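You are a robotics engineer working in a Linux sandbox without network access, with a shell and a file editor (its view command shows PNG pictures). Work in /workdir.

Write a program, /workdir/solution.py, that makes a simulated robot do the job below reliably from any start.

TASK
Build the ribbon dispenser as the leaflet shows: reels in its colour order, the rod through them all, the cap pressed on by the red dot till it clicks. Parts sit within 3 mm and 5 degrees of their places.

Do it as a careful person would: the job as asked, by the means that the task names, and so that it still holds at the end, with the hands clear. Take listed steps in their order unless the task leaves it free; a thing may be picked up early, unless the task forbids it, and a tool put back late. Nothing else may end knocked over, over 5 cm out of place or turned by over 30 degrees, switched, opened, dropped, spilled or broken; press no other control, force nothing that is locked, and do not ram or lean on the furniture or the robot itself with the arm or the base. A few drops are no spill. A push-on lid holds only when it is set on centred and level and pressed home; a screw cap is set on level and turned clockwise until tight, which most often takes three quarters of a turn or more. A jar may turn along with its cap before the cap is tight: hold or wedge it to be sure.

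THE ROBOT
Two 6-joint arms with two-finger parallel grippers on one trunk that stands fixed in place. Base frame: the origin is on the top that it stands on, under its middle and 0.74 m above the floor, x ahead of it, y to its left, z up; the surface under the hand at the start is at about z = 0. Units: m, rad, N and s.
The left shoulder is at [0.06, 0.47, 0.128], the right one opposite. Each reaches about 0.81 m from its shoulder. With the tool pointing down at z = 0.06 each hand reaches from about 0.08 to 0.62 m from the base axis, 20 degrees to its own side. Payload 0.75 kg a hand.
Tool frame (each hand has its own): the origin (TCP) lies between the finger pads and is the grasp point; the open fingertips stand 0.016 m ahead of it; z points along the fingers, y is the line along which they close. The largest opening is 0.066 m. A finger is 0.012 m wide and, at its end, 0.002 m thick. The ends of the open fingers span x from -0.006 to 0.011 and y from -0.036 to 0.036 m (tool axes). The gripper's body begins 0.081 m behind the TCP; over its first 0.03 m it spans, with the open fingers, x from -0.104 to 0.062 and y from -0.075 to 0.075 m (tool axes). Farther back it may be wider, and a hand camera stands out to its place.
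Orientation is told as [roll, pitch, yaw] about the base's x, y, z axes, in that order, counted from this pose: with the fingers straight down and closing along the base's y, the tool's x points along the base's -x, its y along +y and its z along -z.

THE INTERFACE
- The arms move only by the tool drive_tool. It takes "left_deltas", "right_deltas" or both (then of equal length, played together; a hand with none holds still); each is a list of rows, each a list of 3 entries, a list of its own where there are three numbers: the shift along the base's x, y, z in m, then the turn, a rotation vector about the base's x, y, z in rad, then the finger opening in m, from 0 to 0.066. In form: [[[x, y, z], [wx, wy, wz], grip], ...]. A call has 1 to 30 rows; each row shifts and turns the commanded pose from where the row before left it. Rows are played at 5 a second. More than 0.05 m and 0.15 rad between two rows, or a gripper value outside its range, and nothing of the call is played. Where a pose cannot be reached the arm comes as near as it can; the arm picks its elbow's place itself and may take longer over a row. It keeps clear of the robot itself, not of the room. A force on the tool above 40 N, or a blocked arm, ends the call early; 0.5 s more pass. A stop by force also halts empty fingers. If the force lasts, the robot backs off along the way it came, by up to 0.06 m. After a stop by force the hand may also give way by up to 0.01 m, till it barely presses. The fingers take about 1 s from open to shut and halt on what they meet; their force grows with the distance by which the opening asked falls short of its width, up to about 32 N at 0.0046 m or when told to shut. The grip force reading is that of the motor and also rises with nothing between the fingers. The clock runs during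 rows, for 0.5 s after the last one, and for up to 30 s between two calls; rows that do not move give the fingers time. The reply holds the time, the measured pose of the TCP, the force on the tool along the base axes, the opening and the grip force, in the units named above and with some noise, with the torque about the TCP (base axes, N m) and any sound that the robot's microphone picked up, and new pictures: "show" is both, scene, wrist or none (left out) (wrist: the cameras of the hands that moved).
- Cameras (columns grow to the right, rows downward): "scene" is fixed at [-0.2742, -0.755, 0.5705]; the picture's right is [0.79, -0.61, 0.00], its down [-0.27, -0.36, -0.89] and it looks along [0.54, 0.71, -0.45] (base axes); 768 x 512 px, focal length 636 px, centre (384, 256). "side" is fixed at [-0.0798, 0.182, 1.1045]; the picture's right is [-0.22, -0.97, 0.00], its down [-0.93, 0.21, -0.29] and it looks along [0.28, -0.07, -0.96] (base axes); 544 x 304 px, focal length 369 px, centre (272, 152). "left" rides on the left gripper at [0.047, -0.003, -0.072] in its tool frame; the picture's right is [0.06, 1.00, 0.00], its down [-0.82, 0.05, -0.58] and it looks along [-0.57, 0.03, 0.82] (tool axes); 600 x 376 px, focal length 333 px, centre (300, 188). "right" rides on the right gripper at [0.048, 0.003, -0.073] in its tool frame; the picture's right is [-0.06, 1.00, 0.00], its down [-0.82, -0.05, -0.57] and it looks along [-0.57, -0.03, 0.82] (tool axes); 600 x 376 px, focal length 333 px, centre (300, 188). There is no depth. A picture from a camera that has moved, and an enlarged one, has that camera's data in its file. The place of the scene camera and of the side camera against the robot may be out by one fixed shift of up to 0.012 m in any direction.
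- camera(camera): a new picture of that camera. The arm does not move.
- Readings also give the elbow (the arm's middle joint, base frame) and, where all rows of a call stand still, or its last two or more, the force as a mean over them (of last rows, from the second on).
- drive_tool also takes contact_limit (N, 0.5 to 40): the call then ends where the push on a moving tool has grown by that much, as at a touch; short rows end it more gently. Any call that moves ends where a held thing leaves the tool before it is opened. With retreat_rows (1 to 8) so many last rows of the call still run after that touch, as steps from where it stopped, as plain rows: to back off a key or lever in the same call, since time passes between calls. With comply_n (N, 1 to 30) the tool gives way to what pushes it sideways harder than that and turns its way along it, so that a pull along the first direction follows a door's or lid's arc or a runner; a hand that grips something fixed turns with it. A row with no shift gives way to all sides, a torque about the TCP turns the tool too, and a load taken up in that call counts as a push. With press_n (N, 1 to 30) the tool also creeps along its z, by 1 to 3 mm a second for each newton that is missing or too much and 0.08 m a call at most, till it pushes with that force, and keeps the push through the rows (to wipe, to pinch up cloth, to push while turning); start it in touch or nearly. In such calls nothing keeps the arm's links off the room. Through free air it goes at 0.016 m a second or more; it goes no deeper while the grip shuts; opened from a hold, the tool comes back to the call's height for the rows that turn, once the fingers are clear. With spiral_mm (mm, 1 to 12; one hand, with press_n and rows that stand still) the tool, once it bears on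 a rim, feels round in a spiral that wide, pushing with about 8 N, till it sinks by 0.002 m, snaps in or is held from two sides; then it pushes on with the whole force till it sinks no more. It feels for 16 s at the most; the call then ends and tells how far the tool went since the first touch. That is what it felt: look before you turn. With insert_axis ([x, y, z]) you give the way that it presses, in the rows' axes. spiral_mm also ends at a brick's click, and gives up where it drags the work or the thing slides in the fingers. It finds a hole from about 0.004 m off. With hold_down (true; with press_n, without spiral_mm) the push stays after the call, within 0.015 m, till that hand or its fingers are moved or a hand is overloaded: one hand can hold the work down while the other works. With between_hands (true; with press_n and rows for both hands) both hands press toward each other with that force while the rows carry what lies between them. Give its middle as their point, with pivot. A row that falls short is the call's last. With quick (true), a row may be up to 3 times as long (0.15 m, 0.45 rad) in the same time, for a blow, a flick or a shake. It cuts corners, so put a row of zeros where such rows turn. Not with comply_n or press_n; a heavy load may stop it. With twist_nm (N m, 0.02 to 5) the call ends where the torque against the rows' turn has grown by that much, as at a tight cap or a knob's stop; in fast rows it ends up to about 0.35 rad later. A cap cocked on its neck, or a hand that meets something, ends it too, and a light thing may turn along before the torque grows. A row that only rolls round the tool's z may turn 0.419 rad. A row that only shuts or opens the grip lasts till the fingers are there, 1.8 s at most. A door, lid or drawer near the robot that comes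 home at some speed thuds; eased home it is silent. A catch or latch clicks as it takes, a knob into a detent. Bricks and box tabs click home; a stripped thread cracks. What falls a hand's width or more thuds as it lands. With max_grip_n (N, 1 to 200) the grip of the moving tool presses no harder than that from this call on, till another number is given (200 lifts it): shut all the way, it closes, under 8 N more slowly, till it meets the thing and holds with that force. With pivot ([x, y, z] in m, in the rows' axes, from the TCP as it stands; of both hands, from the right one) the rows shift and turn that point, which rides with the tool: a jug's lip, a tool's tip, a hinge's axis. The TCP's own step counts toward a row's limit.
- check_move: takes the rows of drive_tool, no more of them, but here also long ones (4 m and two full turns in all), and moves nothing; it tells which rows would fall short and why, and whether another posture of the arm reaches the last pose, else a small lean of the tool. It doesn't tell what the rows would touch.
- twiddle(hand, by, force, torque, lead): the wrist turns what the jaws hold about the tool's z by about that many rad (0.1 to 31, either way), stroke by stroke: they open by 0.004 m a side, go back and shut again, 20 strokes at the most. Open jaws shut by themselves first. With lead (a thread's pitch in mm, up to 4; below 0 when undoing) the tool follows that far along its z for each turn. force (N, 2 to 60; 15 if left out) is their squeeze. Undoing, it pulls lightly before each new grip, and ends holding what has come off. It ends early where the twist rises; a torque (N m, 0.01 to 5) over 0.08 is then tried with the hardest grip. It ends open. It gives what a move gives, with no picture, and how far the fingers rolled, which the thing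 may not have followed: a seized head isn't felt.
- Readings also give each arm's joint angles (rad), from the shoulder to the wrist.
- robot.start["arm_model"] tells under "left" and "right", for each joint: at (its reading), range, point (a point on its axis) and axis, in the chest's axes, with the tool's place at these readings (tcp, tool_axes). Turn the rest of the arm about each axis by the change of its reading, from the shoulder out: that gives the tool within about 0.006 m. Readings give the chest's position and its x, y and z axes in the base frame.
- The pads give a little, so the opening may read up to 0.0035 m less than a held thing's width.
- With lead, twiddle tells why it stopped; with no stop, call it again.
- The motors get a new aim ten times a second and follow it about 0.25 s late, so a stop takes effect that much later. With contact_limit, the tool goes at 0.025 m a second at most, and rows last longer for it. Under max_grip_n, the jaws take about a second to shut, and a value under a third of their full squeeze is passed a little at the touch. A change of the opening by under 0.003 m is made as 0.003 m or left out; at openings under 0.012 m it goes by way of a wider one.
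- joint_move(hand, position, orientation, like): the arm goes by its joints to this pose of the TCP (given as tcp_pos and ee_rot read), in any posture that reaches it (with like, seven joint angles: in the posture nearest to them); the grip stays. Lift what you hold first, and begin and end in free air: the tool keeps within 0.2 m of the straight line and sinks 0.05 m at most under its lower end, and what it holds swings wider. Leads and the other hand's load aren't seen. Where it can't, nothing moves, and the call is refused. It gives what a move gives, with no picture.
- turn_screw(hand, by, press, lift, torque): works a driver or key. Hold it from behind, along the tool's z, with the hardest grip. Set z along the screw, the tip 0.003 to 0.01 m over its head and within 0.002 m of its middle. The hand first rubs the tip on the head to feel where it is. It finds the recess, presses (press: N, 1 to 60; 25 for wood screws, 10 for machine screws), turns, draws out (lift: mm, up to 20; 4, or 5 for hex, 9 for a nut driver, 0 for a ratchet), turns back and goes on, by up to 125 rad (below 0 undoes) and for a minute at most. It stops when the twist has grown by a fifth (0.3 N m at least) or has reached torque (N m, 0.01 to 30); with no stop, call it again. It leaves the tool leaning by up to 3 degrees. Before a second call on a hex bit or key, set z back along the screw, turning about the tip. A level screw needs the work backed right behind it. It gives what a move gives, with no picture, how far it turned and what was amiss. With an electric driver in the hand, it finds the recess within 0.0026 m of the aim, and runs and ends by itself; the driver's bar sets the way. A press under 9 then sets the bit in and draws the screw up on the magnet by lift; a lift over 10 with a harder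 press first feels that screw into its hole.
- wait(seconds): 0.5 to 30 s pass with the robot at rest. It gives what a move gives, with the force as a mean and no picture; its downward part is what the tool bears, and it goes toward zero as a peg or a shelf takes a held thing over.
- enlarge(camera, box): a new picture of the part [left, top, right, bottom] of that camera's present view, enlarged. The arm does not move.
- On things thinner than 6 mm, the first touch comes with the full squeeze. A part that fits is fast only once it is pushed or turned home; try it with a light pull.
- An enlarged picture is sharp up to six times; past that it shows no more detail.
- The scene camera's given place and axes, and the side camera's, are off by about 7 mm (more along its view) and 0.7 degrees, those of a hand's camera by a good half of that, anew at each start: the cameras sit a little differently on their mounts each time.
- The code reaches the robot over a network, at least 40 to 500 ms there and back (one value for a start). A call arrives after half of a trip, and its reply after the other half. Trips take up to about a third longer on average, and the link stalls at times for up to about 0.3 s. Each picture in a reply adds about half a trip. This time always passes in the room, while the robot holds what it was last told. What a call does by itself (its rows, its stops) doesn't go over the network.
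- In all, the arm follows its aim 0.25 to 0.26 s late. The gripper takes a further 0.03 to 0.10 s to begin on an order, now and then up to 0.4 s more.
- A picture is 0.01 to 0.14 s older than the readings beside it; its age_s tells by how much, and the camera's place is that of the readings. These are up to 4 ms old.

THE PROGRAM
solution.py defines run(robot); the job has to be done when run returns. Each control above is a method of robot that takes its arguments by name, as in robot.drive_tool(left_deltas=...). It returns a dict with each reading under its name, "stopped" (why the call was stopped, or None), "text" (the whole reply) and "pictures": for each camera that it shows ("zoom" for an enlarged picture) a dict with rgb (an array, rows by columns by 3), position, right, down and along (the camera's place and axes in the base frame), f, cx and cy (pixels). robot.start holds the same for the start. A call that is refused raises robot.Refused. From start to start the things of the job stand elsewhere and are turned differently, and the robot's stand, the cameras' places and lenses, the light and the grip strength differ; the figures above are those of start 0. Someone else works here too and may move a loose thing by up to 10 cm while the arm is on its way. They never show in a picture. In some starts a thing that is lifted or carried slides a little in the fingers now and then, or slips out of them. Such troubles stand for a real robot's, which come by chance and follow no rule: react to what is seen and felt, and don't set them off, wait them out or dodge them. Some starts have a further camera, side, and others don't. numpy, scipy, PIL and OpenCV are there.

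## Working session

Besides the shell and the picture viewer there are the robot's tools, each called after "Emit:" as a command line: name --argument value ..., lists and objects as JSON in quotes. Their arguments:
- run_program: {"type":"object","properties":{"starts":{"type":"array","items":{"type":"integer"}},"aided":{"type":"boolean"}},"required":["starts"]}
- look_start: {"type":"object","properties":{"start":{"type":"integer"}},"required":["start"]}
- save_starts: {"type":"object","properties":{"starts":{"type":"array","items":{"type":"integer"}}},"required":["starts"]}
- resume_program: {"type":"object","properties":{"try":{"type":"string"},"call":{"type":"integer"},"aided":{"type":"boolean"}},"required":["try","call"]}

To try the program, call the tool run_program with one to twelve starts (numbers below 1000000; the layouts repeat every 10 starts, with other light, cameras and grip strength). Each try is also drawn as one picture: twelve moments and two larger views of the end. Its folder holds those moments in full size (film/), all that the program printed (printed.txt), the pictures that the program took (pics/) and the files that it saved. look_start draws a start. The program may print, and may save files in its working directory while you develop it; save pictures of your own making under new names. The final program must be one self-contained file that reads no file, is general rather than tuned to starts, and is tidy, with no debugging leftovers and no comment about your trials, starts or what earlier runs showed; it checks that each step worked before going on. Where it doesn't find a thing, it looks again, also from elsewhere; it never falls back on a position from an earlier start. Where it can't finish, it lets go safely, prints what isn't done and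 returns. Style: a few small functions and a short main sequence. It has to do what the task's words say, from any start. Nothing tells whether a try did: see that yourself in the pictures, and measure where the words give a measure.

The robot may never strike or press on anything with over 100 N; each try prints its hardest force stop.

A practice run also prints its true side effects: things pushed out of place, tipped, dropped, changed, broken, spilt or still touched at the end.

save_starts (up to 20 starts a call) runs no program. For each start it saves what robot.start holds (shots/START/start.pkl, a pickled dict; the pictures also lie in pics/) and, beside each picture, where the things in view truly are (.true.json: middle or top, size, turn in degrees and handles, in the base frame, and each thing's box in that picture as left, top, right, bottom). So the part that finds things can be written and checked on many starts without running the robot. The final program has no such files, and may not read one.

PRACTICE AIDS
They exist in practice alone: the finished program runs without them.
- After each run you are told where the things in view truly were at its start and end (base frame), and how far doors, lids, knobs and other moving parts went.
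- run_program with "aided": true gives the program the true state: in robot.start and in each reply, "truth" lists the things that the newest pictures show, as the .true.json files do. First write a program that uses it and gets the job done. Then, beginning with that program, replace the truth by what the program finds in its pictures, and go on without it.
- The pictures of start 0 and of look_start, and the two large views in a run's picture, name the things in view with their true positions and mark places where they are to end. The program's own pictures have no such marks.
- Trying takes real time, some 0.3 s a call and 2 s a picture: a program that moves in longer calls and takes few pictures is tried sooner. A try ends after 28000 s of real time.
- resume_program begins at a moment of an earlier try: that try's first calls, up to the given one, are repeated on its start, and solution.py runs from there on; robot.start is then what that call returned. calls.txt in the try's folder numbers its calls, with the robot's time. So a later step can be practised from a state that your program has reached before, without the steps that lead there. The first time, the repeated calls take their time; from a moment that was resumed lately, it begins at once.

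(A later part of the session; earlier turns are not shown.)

```bash
cd /workdir; sed -n '700,1420p' solution.py
```

```text
    def assembly(self):
        """The base and what is on it, as one shape."""
        shape = Shape().add(BASE, pose())
        for part in self.placed():
            shape.add(part.shape, part.on_base)
        return shape

    def covers(self, but=()):
        """Everything known that may hide something from a camera."""
        bodies = [Body(part.shape, self.where(part)) for part in self.parts
                  if part not in but and self.where(part) is not None]
        bodies += [Body(BASE, self.base)] if self.base is not None and BASE not in but else []
        return [Body(hand_cover(arm.opening), arm.at) for arm in (self.left, self.right)] + bodies

    def learn(self, arm, seen):
        """The base lies flat and mostly stays put: what a sight of it says against that is an error of the arm."""
        if self.level is None:
            self.level = shift(*seen.pose[:2, 3]) @ turn(Z, heading(seen.pose))
        tool, slopes = arm.at, np.zeros((6, 27))
        own = np.hstack([arm.chain(arm.joints + arm.errors[:6])[1], np.kron(np.eye(2), tool[:3, :3])])
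        own[:3] += np.cross(own[3:].T, seen.pose[:3, 3] - tool[:3, 3]).T
        slopes[:, np.arange(12) + 12 * (arm is self.right)], slopes[[0, 1, 5], [24, 25, 26]] = -own, 1
        to_base = np.kron(np.eye(2), self.level[:3, :3].T)
        slopes, miss = to_base @ slopes, to_base @ way(self.level, seen.pose)
        noise = np.diag((2 * seen.doubt) ** 2 + (RADIANS * [0.4, 0.4, 0.4, 0.15, 0.15, 0.15]) ** 2)
        for doubt in (self.doubt + NUDGED, self.doubt + PUSHED):
            weights = np.linalg.inv(slopes @ doubt @ slopes.T + noise)
            if miss @ weights @ miss < 25:
                gain = doubt @ slopes.T @ weights
                step, self.doubt = gain @ miss, doubt - gain @ slopes @ doubt
                self.left.errors, self.right.errors = self.left.errors + step[:12], self.right.errors + step[12:24]
                self.level = moved(self.level, np.r_[step[24:26], 0, 0, 0, step[26]])
                break
        self.base = arm.at @ inv(tool) @ seen.pose

    def landmarks(self, at, slack):
        """The base at this pose, and the parts that it carries."""
        base = Body(BASE, at, slack * BASE_SLACK)
        return [base, *(Body(part.shape, at @ part.on_base, part.play, base) for part in self.placed())]

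    def locate(self, view, slack=2):
        """The base as the view shows it."""
        covers = self.covers(but=[BASE, *self.placed()])
        guesses = around(self.base, (-3, 3), (-2, 2)) + around(self.base, range(-18, 19, 6), range(-12, 13, 6))
        whole = best_fit([view], self.assembly(), guesses, covers, slack * BASE_SLACK, good=0.87)
        bodies = self.landmarks(whole.pose, slack)
        fit([view], bodies, covers, (5, 3))
        if sum((body.match - 0.63) * body.seen for body in bodies) <= 0:
            self.lost, self.doubt = True, self.doubt + PUSHED
            raise Trouble("the base is not where it was")
        return bodies[0]

    def sight(self, arm, slack=2, aside=None):
        """See by this hand how its part sits in it, and where the base is. Gives the pictures that were used."""
        views, part = [arm.look()], self.held(arm)
        if part and not self.threaded(part):
            self.check_grip(part, views)
        views += [aside] if aside else []
        base = self.triangulate(part, *views) if aside else self.locate(views[0], slack)
        self.learn(arm, base)
        for view in views:
            view.pose = self.base @ inv(base.pose) @ view.pose
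        return views

    def triangulate(self, part, view, aside):
        """Locate the base from a view that shows little of it, by way of the held part, which the helper sees too."""
        bodies = self.landmarks(self.base, 2) + ([Body(part.shape, self.where(part), GRIP_SLACK)] if part else [])
        aside.carrier, covers = bodies[0], self.covers(but=[BASE, part, *self.placed()])
        fit([view, aside], bodies, covers)
        for view in (view, aside): note(f"joint {tw(inv(self.base) @ bodies[0].pose).round(1)}", view, bodies, covers)
        if part:
            part.in_hand = inv(part.hand.at) @ bodies[-1].pose
        return bodies[0]

    def follow(self):
        """See how far the base has slid since the last watch, by the helper's camera, which has stood still."""
        view = self.helper.look()
        view.pose = self.post
        self.base = self.base @ untwist(twist(inv(self.base) @ self.locate(view).pose) * [1, 1, 0, 0, 0, 1])

    def measure(self, part, views, guesses, slack):
        """Fit a part that is in a hand or on the base to the pictures. Tells how well they show it, 0 if not."""
        body = best_fit(views, part.shape, guesses, self.covers(but=[part]), slack)
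        shown = body.match > 0.65 and body.seen > 20
        if shown and part.hand:
            part.in_hand = inv(part.hand.at) @ body.pose
        elif shown:
            part.on_base = inv(self.base) @ body.pose
        return shown * body.match

    def check_grip(self, part, views):
        """See how the part sits in the fingers; it may have slid and turned there."""
        before, size = self.where(part), np.linalg.norm(carry(part.in_hand, part.shape.dots[:, :3]), axis=1).max()
        slack = GRIP_SLACK + 1.45 * (part.shape is CHEEK) * np.eye(6)[3]
        for xs, zs in (((-5, 0, 5), (-4, 0, 4, 8)), (range(-15, 16, 5), range(-4, 25, 4))):
            slips = around(before, xs, (0,), zs, np.arange(-2, 3) * 280 / size, part.hand.at)
            match = self.measure(part, views, [self.where(part), *slips[1:]], slack)
            if match > 0.77:
                return
        if not match:
            raise Trouble(f"the {part.name} is not seen in the fingers")

    def watch(self, arm):
        """See where the base is, and how the part in this hand sits in it; the helper adds a second picture."""
        if self.helper and self.threaded(self.held(arm)):
            return self.follow()
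        views = self.sight(arm, aside=self.sight(self.helper)[0] if self.helper else None)
        self.post = views[-1].pose
        return views


# ---------------------------------------------------------------- getting about

def tool_pose(place, yaw=0.0, lean=0.0):
    """Fingers down, leaning away from the camera; at yaw 0 the camera looks along x."""
    return pose(place) @ turn(Z, yaw + 180) @ turn(X, 180) @ turn(Y, -lean)


def hold_pose(arm, place, lean):
    """The tool on a part: the fingers close across the rod's line, and the camera is on the arm's own side."""
    return tool_pose(place, 180 if arm.side == "right" else 0, lean)


def lookout(arm, x, y, lean):
    """A pose high on the arm's own side, from which its camera looks down and toward the other side."""
    side = 1 if arm.side == "left" else -1
    return tool_pose((x, side * y, 290), -90 * side, lean)


def raised(at, height=135):
    return shift(z=max(0, height - at[2, 3])) @ at


def eased(arm, at):
    """The pose itself or, if that would stretch the arm out, the same one leaning toward the shoulder."""
    for goal in (at @ turn(Y, -lean) for lean in (0, 8, 16, 24)):
        with suppress(Trouble):
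            if np.all(arm.path([goal])[-1] > BENT):
                return goal
    return at


def travel(arm, goal, height=170):
    """Go up, across (high enough for a part that slides down in the fingers) and down; or straight, if it is close."""
    if gap(arm.at, goal)[0] > 25:
        corners = [arm.at, goal] if arm.at[2, 3] < height else [goal]
        arm.move(*(eased(arm, raised(corner, height)) for corner in corners))
    arm.settle(eased(arm, goal), within=2.5)


def park(arm):
    if gap(arm.at, lookout(arm, 250, 440, 0))[0] > 40:
        travel(arm, lookout(arm, 250, 440, 0))


# ---------------------------------------------------------------- looking for things

MIDDLE, OUTER, INNER, NEAR = (180, 260, -10), (240, 380, -22), (240, 250, -22), (70, 270, -22)
LOOKOUTS = [MIDDLE, INNER, NEAR, OUTER, (290, 200, -12), (110, 160, -15)]
POSTS = {"right": ((-110, 10), 210, 205, (210, 204, 197, 190)), "left": ((-45, -39), 200, 170, (45, 35, 25, 15, 5, -5))}
MAST = (-50, 0)
RESTS = {ROD: (ROD_REST, shift(-85.5, 0, 24)), BAR: (BOARD, shift(65, 0, 24))}
TUMBLES = {CHEEK: (10, 6, 5, 0, 10, 8), REEL: (12, 6, 3, 0, 6, 12), ROD: (8, 8, 0, 0, 0, 6), BAR: (8, 8, 0, 0, 0, 6)}


def mount_camera(arm, view):
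    """Find where the camera sits on the hand, from the open fingers in its picture."""
    shape, slack = finger_shape(arm.opening), (4, 4, 5, 0.4, 0.4, 0.4)
    guesses = around(arm.at, (-7, 0, 7), (-7, 0, 7), (-16, -8, 0, 8, 16), frame=view.pose)
    fingers = max((fitted([view], shape, guess, (), slack, (24, 16, 10, 5, 3)) for guess in guesses), key=merit)
    if fingers.match > 0.85:
        arm.eye, arm.mounted = inv(fingers.pose) @ view.pose, True
        view.pose = arm.at @ arm.eye


def find_base(bench, arm):
    """Find the base, then see it from two more sides, which also shows the errors of this arm."""
    bench.lost = True
    for place in LOOKOUTS:
        travel(arm, lookout(arm, *place))
        view = arm.look()
        if not arm.mounted:
            mount_camera(arm, view)
        covers = bench.covers(but=[BASE, *bench.placed()])
        base = search(view, BASE, "pale", 0, covers, (10, 10, 8, 4, 4, 8), bench.assembly())
        if arm.mounted and base and base.match > 0.8 and base.seen > 200:
            bench.learn(arm, base)
            for x, lean in ((170, 5), (110, 25)):
                travel(arm, bench.base @ hold_pose(arm, (x if arm is bench.right else -x, 10, 150), lean))
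                bench.sight(arm, slack=5)
            bench.lost = False
            return
    raise Trouble("the base is not found")


def on_rest(view, part, rest, covers):
    """The part, fitted where it would lie on this rest, either way round."""
    guesses = [rest.pose @ turn(Z, yaw) @ RESTS[part.shape][1] for yaw in (0, 180)]
    return max((fitted([view], part.shape, guess, covers, (3, 1.5, 0.3, 1, 0.2, 1)) for guess in guesses), key=merit)


def facing_right(at):
    return at @ turn(Z, 180) if at[1, 0] > 0 else at


def recognise(bench, view, part):
    """The pose of a loose part, if the picture shows it."""
    covers = bench.covers(but=[part])
    if part.shape in RESTS:
        rest = search(view, RESTS[part.shape][0], "dark", 0, covers)
        body = on_rest(view, part, rest, covers) if rest and rest.match > 0.8 else None
    else:
        body = search(view, part.shape, part.colour, part.heights[0], covers, solid=0.3 if part.shape is REEL else 0.68)
    if not body or body.match < 0.7 or body.seen < 25:
        return None
    return body.pose if part is bench.rod else facing_right(body.pose)


def find(bench, arm, part):
    """Look from one place after another for the part, and for others like it."""
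    first = NEAR if part in (bench.rod, bench.cap) else OUTER
    places = sorted(LOOKOUTS, key=lambda place: place != first)
    for _ in places:
        travel(arm, lookout(arm, *places[part.searches % len(places)]))
        part.searches += 1
        view = arm.look()
        for other in bench.parts:
            if other.shape is part.shape and bench.where(other) is None:
                other.pose = recognise(bench, view, other)
        if part.pose is not None:
            return
    raise Trouble(f"the {part.name} is not found")


def look_closely(bench, arm, part):
    """The pose of the loose part under the hand, or None if it is not there."""
    view, covers, steps, slack = arm.look(), bench.covers(but=[part]), (-10, -5, 0, 5, 10), (5, 5, 3, 1, 1, 4)
    if part is bench.rod:
        rest = best_fit([view], ROD_REST, around(part.pose @ inv(RESTS[ROD][1]), steps, steps), bench.covers(), slack)
        body = on_rest(view, part, rest, covers)
    else:
        yaws = (0, -30, 30, -60, 60, 90) if part is bench.cap else (0,)
        guesses = [guess for yaw in yaws for guess in around(facing_right(part.pose @ turn(Z, yaw)), steps, steps,
                                                             np.subtract(part.heights, part.pose[2, 3]))]
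        body = best_fit([view], part.shape, guesses, covers, slack)
    if body.match < 0.8 and part.shape in TUMBLES:
        rival = scatter_fit(view, part.shape, part.pose, covers, TUMBLES[part.shape])
        body = rival if rival.match > max(0.78, body.match + 0.15) else body
    mistaken = any(colour_evidence(view, colour, covers)[silhouette(view, [body])].sum() > 0
                   for colour in REEL_ORDER if part.shape is REEL and colour != part.colour)
    return body.pose if body.match > 0.7 and not mistaken else None


def post_helper(bench, arm):
    """Have this hand's camera watch from aside: the far end of a long part is hard to judge from the hand on it."""
    target, distance, height, yaws = POSTS[arm.side]
    for yaw in yaws if bench.helper is None else ():
        goal = bench.base @ shift(*target) @ turn(Z, yaw) @ tool_pose((-distance, 0, height), 0, 10)
        if np.linalg.norm(goal[:2, 3] - MAST) > 130 and arm.reaches(goal):
            travel(arm, goal)
            bench.helper = arm
            return


# ---------------------------------------------------------------- handling

NUDGES = [(0, 0), (0, 0), (0.7, 0), (-0.7, 0), (0, 0.7), (0, -0.7), (1.4, 0), (-1.4, 0)]


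def nearby(arm, at, margin):
    """The pose moved by this margin toward the shoulder, away from it, and toward the trunk."""
    outward = unit((at[:3, 3] - arm.pivots[0]) * [1, 1, 0])
    return [pose(margin * sense) @ at for sense in (-outward, outward, -X)]


def upright(tool, part):
    """Whether the hand and its camera stay clear of what stands round the fingers."""
    return -14 < np.degrees(np.arcsin(-tool[2, 0])) < (15 if part.shape is BAR else 37)


def choose_hold(bench, arm, part):
    """The tool's pose on the part and in the room, such that the arm reaches both the part and its seat."""
    for margin, (place, lean, roll) in itertools.product((10, 4, 0), part.holds):
        hold = hold_pose(arm, place, lean)
        grasp, seat = part.pose @ turn(X, roll) @ hold, bench.base @ part.seat
        ends = [end for at in (grasp, seat @ shift(*part.clear) @ hold, seat @ hold) for end in nearby(arm, at, margin)]
        above = grasp @ shift(z=-60)
        if upright(grasp, part) and arm.reaches(raised(above), above, grasp, raised(grasp), *ends):
            return hold, grasp
    part.pose = None
    raise Trouble(f"the {part.name} is out of reach")


def approach(bench, arm, part):
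    """Bring the open hand over the part, until a close look shows it where it was thought to be."""
    arm.grip = OPEN
    for _ in range(5):
        if part.pose is None:
            find(bench, arm, part)
        hold, grasp = choose_hold(bench, arm, part)
        travel(arm, grasp @ shift(z=-60))
        expected, part.pose = part.pose, look_closely(bench, arm, part)
        if part.pose is not None and np.all(np.less(gap(expected @ hold, part.pose @ hold), (8, 5))):
< truncated lines 305-342 >
...art.taken
    aside = pose(along * part.pose[:3, 0])
    goal = shift(z=3) @ aside @ arm.tool(joints) @ pose(inv(hold)[:3, 3] - part.in_hand[:3, 3])
    travel(arm, shift(z=15) @ goal @ shift(z=-40))
    arm.settle(shift(z=15) @ goal)
    arm.move(goal, pace=5, free=False)
    part.hand, part.pose = None, aside @ part.pose
    back_off(arm, min(OPEN, part.width + 20))


def aim_for(bench, part, offset):
    """The tool's pose at which the held part has this pose, counted from its seat."""
    goal = bench.base @ part.seat @ offset @ inv(part.in_hand)
    if not upright(goal, part):
        raise Trouble(f"the {part.name} has turned too far in the fingers")
    pad = carry(inv(part.in_hand), PAD)
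    if part.shape is REEL and np.any((pad[:, 2] < 4) & (pad[:, 0] * np.sign(part.clear[0]) < -12)):
        raise Trouble(f"the {part.name} has slid so far that the fingers would catch the cheek")
    if part.shape is BAR and inv(part.in_hand)[2, 3] < 9:
        raise Trouble(f"the {part.name} has slid so far that the fingers would catch the reels")
    return goal


def bring(bench, arm, part):
    """Take the part, unless it is in the hand already, and hold it clear of its seat."""
    if not part.hand:
        pick(bench, arm, part)
    travel(arm, aim_for(bench, part, shift(*part.clear)))
    bench.watch(arm)


def line_up(bench, part, offset, within):
    """Bring the held part to this pose, counted from its seat, and correct by what the cameras see."""
    for _ in range(3):
        part.hand.settle(aim_for(bench, part, offset), within=within, pace=12)
        bench.watch(part.hand)
        miss = bench.off_seat(part) - twist(offset) / RADIANS
        if np.abs(miss).max() < 1.3 * within:
            return


def enter(bench, part, outward, mouth, depth, within, sway=0):
    """Start the held part into its hole, whose mouth it meets this far out from its seat.
    With a sway, it comes from one side and bears on a guide that stands at the other side of the hole."""
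    arm = part.hand
    for pitch, yaw in NUDGES:
        nudge = shift(-pitch) @ turn(Y, pitch) @ turn(Z, yaw)
        line_up(bench, part, pose((mouth + 3) * outward - sway * X) @ nudge, within)
        outs = (mouth + 2, mouth - depth) if sway else (mouth - depth,)
        arm.move(*(aim_for(bench, part, pose(out * outward + sway * X) @ nudge) for out in outs), pace=3, free=False)
        bench.watch(arm)
        if bench.off_seat(part)[:3] @ outward < mouth - 0.4 * depth:
            return
        arm.move(pose(bench.base[:3, :3] @ outward * 4) @ arm.at, free=False)
    raise Trouble(f"the {part.name} does not go in")


def lower(bench, part, height):
    """Push the held part down its hole until it is no higher than this above its seat."""
    for extra in (1.5, 2, 4, 6):
        if bench.off_seat(part)[2] > height:
            part.hand.move(aim_for(bench, part, shift(z=height - extra)), pace=3, free=False)


def slide(bench, rod, end, lift):
    """Push the rod on in short steps, a little high so that its tip stays low. If the base goes along, draw back."""
    for attempt, (pitch, yaw) in enumerate(NUDGES[1:5]):
        start = bench.off_seat(rod)[0] - 8 * (attempt > 0)
        for x in np.linspace(start, end, int(abs(end - start) / 15) + 2):
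            nudge = turn(Y, 0.3 * lift + pitch) @ turn(Z, yaw)
            rod.hand.move(aim_for(bench, rod, shift(x, 0, lift) @ nudge), pace=6)
            bench.watch(rod.hand)
            if bench.off_seat(rod)[0] < x - 5:
                break
        else:
            return
    raise Trouble("the rod is stuck")


def check_seat(bench, arm, part, along=3.5):
    """Look at a part that was let go; if it is not in its place, it counts as loose again."""
    released = part.on_base
    for distance in (70, 45):
        part.on_base = part.seat
        travel(arm, raised(bench.base @ part.seat @ inv(part.in_hand) @ shift(z=-distance), 102))
        views = bench.watch(arm)
        guesses = [*around(bench.base @ part.seat, zs=(5, 10)), bench.base @ released]
        shown = bench.measure(part, views, guesses, np.maximum(part.play, 3 * np.eye(6)[2]))
        if shown and np.all(np.abs(bench.off_seat(part)) < (along, 2.5, 2.5, 4, 4, 4)):
            part.on_base = part.seat
            return
    part.pose, part.on_base = bench.where(part) if shown else None, None
    raise Trouble(f"the {part.name} is not in its place")


# ---------------------------------------------------------------- the steps of the leaflet

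def fit_cheek(bench, arm, cheek):
    if cheek.on_base is None:
        bring(bench, arm, cheek)
        line_up(bench, cheek, shift(cheek.clear[0], 0, 22), 2)
        enter(bench, cheek, Z, 10, 7, 0.7, sway=-cheek.clear[0] / 2)
        lower(bench, cheek, 0.5)
        let_go(bench, cheek, OPEN)
    check_seat(bench, arm, cheek)


def set_reel(bench, arm, reel):
    if reel.on_base is None:
        bring(bench, arm, reel)
        line_up(bench, reel, shift(reel.clear[0] / 2, 0, 22), 2)
        enter(bench, reel, Z, 8, 7, 0.9)
        lower(bench, reel, 0.5)
        let_go(bench, reel, OPEN)
    check_seat(bench, arm, reel)


def start_rod(bench, arm, rod):
    """Thread the rod, held by its shaft, until the fingers are close to the cheek."""
    if rod.on_base is None:
        if not rod.hand:
            pick(bench, arm, rod)
        post_helper(bench, bench.other(arm))
        travel(arm, aim_for(bench, rod, shift(rod.clear[0], 0, 45)), height=100)
        bench.watch(arm)
        line_up(bench, rod, shift(*rod.clear), 1.5)
        enter(bench, rod, -X, 187, 9, 0.9)
        slide(bench, rod, -14 - inv(rod.in_hand)[0, 3], 4)
        let_go(bench, rod, 30)


def hold_knob(bench, arm, rod):
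    """Take the rod by its knob, whose weight tips it about the near cheek's hole until the far cheek holds it."""
    out, hold = bench.off_seat(rod)[0], hold_pose(arm, KNOB_HOLD, 20)
    rests = [rod.seat @ shift(z=-1) @ turn(Y, -tip) @ shift(out) for tip in ((2.5, 0, 4.5) if out < -27 else (0,))]
    rod.on_base = rests[0]
    post_helper(bench, bench.other(arm))
    travel(arm, bench.where(rod) @ hold @ shift(z=-50), height=100)
    views = bench.watch(arm)
    guesses = [guess for rest in rests for guess in around(bench.base @ rest, range(-18, 19, 6))]
    if not bench.measure(rod, views, guesses, (3, 1, 0.3, 1, 0.15, 0.7)):
        raise Trouble("the rod is not where it was left")
    grasp_at(arm, bench.where(rod) @ hold, 22)
    rod.hand, rod.in_hand, rod.on_base = arm, inv(arm.at) @ bench.where(rod), None


def push_rod(bench, arm, rod):
    """Push the rod by its knob through the far cheek, and keep hold of it."""
    if not rod.hand:
        hold_knob(bench, arm, rod)
    if bench.off_seat(rod)[0] < -23:
        slide(bench, rod, -33, 1)
        enter(bench, rod, -X, 27, 9, 1)
    slide(bench, rod, -0.5, 0)
    bench.helper = None


def squeeze(bench, limit):
    """Both hands bear toward each other along the rod, until the cap clicks or the push has grown to the limit.
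    The last of the way is left to the hand that feels less of its own friction."""
    lines, senses = {bench.left: bench.left.at, bench.right: bench.right.at}, {bench.left: 1, bench.right: -1}
    pushing = list(lines)
    with suppress(Trouble):
        for _ in range(60):
            loads, plans = {arm: np.linalg.norm(arm.force) for arm in pushing}, {}
            pushing = pushing if max(loads.values()) < 22 else [min(loads, key=loads.get)]
            if bench.right.clicked or min(loads.values()) > limit:
                break
            for arm, line in lines.items():
                axis, stray = np.r_[senses[arm] * bench.base[:3, 0], 0, 0, 0], way(arm.at, line)
                step = 1.4 * (arm in pushing) * axis + 0.6 * (stray - (stray @ axis) * axis)
                plans[arm] = [arm.aim + np.linalg.solve(arm.chain(arm.joints)[1], step)] * 2
            play(plans)
    play({arm: [arm.aim + share * (arm.joints + arm.sag - arm.aim) for share in (0.3, 0.6, 1, 1)] for arm in lines})


def set_on_cap(bench, arm, cap):
    """Push the cap onto the rod, against the hand that holds the knob, as hard as the two grips hold."""
    if not bench.rod.hand:
        push_rod(bench, bench.left, bench.rod)
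    arm.clicked = False
    bring(bench, arm, cap)
    enter(bench, cap, X, 14.5, 7.5, 0.8)
    squeeze(bench, 24)


def back_up(bench, arm, x):
    """Set the tips of the shut fingers on the rod's line, this far along it."""
    for lean in (30, 35, 25, 20):
        tips = AXIS @ hold_pose(arm, (x, 0, -2), lean) @ shift(2.4, 0, -16)
        if arm.reaches(bench.base @ tips @ shift(z=-50), bench.base @ tips):
            break
    travel(arm, bench.base @ tips @ shift(z=-50), height=100)
    bench.watch(arm)
    arm.fingers(0)
    arm.settle(bench.base @ tips, pace=10)


def press_cap(bench, arm, cap):
    """A cap that is too stiff for the grips is pressed home between the fingertips."""
    if cap.on_base is None and not (cap.hand and arm.clicked):
        set_on_cap(bench, arm, cap)
    for part in (part for part in (cap, bench.rod) if part.hand):
        let_go(bench, part, 40)
    bench.rod.on_base = bench.rod.seat
    if not arm.clicked:
        check_seat(bench, arm, cap, along=9)
        back_up(bench, bench.left, -119)
        back_up(bench, bench.right, 123)
        squeeze(bench, 40)
        for hand in (bench.right, bench.left):
            back_off(hand, 0)
    if not arm.clicked:
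        raise Trouble("the cap did not click")
    check_seat(bench, arm, cap)


def peg_bar(bench, arm, bar):
    """Lower the held bar until both pegs are in its holes. If one is not, level the bar and try a little aside."""
    for x, y in NUDGES:
        aside = shift(x, y - 0.2)
        line_up(bench, bar, aside @ shift(z=17), 0.8)
        arm.move(aim_for(bench, bar, aside @ shift(z=7.5)), pace=3, free=False)
        if bench.off_seat(bar)[2] < 11.5:
            lower(bench, bar, 8)
        bench.watch(arm)
        if carry(untwist(bench.off_seat(bar) * RADIANS), (-65 * X, 65 * X))[:, 2].max() < 10.5:
            return
        arm.move(aim_for(bench, bar, aside @ shift(z=15)), pace=3, free=False)
    raise Trouble("the guide bar does not go onto its pegs")


def sway_down(bench, arm, bar):
    """One end of the bar stands on its peg: sway that end loosely between the fingertips, so that it drops."""
    x = -40 * np.sign(bench.off_seat(bar)[4])
    tips = bench.base @ bar.seat @ hold_pose(arm, (x, 0, 29), 5)
    arm.grip = 27
    travel(arm, tips @ shift(z=-15), height=100)
    arm.settle(tips, pace=5)
    arm.fingers(20)
    arm.move(tips @ shift(y=4), tips @ shift(y=-4), tips, pace=1, free=False)
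    bar.on_base = bar.seat
    back_off(arm, 24)


def lay_bar(bench, arm, bar):
    """The reels leave no room for the fingers further down, so the bar slides the last of the way by itself."""
    post_helper(bench, bench.other(arm))
    if not bar.hand and bar.pose is not None and np.all(np.abs(bench.off_seat(bar)[:3]) < (5, 5, 11)):
        sway_down(bench, arm, bar)
    elif bar.on_base is None:
        if not bar.hand:
            pick(bench, arm, bar)
        if arm.opening > bar.width + 0.3:
            put_back(bar, along=-90)
            raise Trouble("the guide bar was gripped askew, and now lies where the hand can stand upright")
        bring(bench, arm, bar)
        peg_bar(bench, arm, bar)
        let_go(bench, bar, 21)
    check_seat(bench, arm, bar)


# ---------------------------------------------------------------- carrying on after trouble

def withdraw(bench, part):
    """Draw the held part back along the line of its seat, if it is on that line."""
    offset, outward = bench.off_seat(part)[:3], unit(np.array(part.clear))
    left = (part.clear - offset) @ outward
    if left > 0 and np.linalg.norm(np.cross(offset, outward)) < 15:
        goal = pose(bench.base[:3, :3] @ outward * left) @ part.hand.at
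        part.hand.move(eased(part.hand, goal), pace=8, free=False)


def recover(bench, arm, part):
    """Stop pushing, and get the hand and what it holds clear."""
    for hand in (bench.left, bench.right):
        hand.relax()
    for held in (held for held in bench.parts if held.hand and held.hand.opening < 2.5):
        last = bench.where(held)
        held.on_base = inv(bench.base) @ last if bench.threaded(held) else None
        held.hand, held.pose = None, shift(*last[:2, 3], held.heights[0]) @ turn(Z, heading(last))
    if not part.hand:
        if arm.at[2, 3] < 100:
            back_off(arm, min(OPEN, max(arm.opening, part.width) + 10))
    elif part is bench.rod and inv(part.in_hand)[0, 3] < 0:
        let_go(bench, part, 40)
    elif not (part is bench.cap and arm.clicked):
        withdraw(bench, part)
        if part.shape in (REEL, CAP, BAR):
            put_back(part)


def make_room(bench, arm):
    other = bench.other(arm)
    if other is not bench.helper and not bench.threaded(bench.held(other)):
        park(other)


def prepare(bench, arm):
    """Know where the base is (an empty hand has to look for it), and get the idle hand out of the way."""
    if bench.lost or not arm.mounted:
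        bench.helper, finder = None, bench.other(arm) if bench.held(arm) else arm
        make_room(bench, finder)
        find_base(bench, finder)
    make_room(bench, arm)


def persist(bench, step, arm, part):
    """Do one step; after trouble, get clear and try again. Tells whether it is done."""
    for attempt in range(5):
        try:
            if attempt:
                recover(bench, arm, part)
            prepare(bench, arm)
            step(bench, arm, part)
            return True
        except Trouble as trouble:
            print(f"Trouble with the {part.name}: {trouble}")
    return False


def clear_away(bench):
    """Set down what is still held, and take both hands out of the way."""
    for part in (part for part in bench.parts[::-1] if part.hand):
        with suppress(Trouble):
            recover(bench, part.hand, part)
            if part.hand and (part is bench.cap or bench.threaded(part)):
                let_go(bench, part, 40)
            elif part.hand:
                put_back(part)
    for arm in (bench.left, bench.right):
        with suppress(Trouble):
            if arm.at[2, 3] < 100:
                back_off(arm, min(OPEN, arm.opening + 20))
        with suppress(Trouble):
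            park(arm)


def run(robot):
    bench = Bench(robot)
    left, right = bench.left, bench.right
    steps = [*((fit_cheek, right, cheek) for cheek in bench.cheeks),
             *((set_reel, left, reel) for reel in bench.reels[::-1]),
             (start_rod, left, bench.rod), (push_rod, left, bench.rod),
             (press_cap, right, bench.cap), (lay_bar, right, bench.bar)]
    while steps and persist(bench, *steps[0]):
        steps.pop(0)
    clear_away(bench)
    print("Not done: " + ", ".join(dict.fromkeys(part.name for _, _, part in steps)) if steps else "Done.")
```

```bash
cd /workdir; sed -i '/for view in (view, aside): note(/d' src/f_bench.py; rm -rf src_v28; cp -r src src_v28; dev/build.sh final; awk 'length>120' solution.py | head; python3 -m pyflakes solution.py 2>&1 | head; grep -n "open(\|pickle\|import " solution.py; cp solution.py solution_final_v28.py; cat dev/endnum.py
```

```text
1388 solution.py
python3.13: No module named pyflakes
1:import itertools
2:from contextlib import suppress
3:from dataclasses import dataclass
5:import cv2
6:import numpy as np
7:from scipy.spatial import ConvexHull
8:from scipy.spatial.transform import Rotation
import numpy as np,sys
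# base x y yaw | cheek cheek red yellow green blue bar rod cap (x y each)
seats=None
for l in sys.stdin:
    v=l.split(); name=v[0]; v=np.array(v[1:],float); P=v[3:].reshape(-1,2)-v[:2]
    d=P[1]-P[0]; a=np.radians(v[2]); e=np.array([np.cos(a),np.sin(a)]); 
    e2=d/np.linalg.norm(d)*np.sign(d@e); e=(e+e2)/np.linalg.norm(e+e2)
    L=np.c_[P@e,P@[-e[1],e[0]]]
    S=np.array([(80*np.sign(L[0,0]),10),(80*np.sign(L[1,0]),10),(-60,10),(-20,10),(20,10),(60,10),(0,-39),(-5.5,10),(99,10)])
    print(name,np.linalg.norm(L-S,axis=1).round(1), 'x',(L-S)[:,0].round(1))
```

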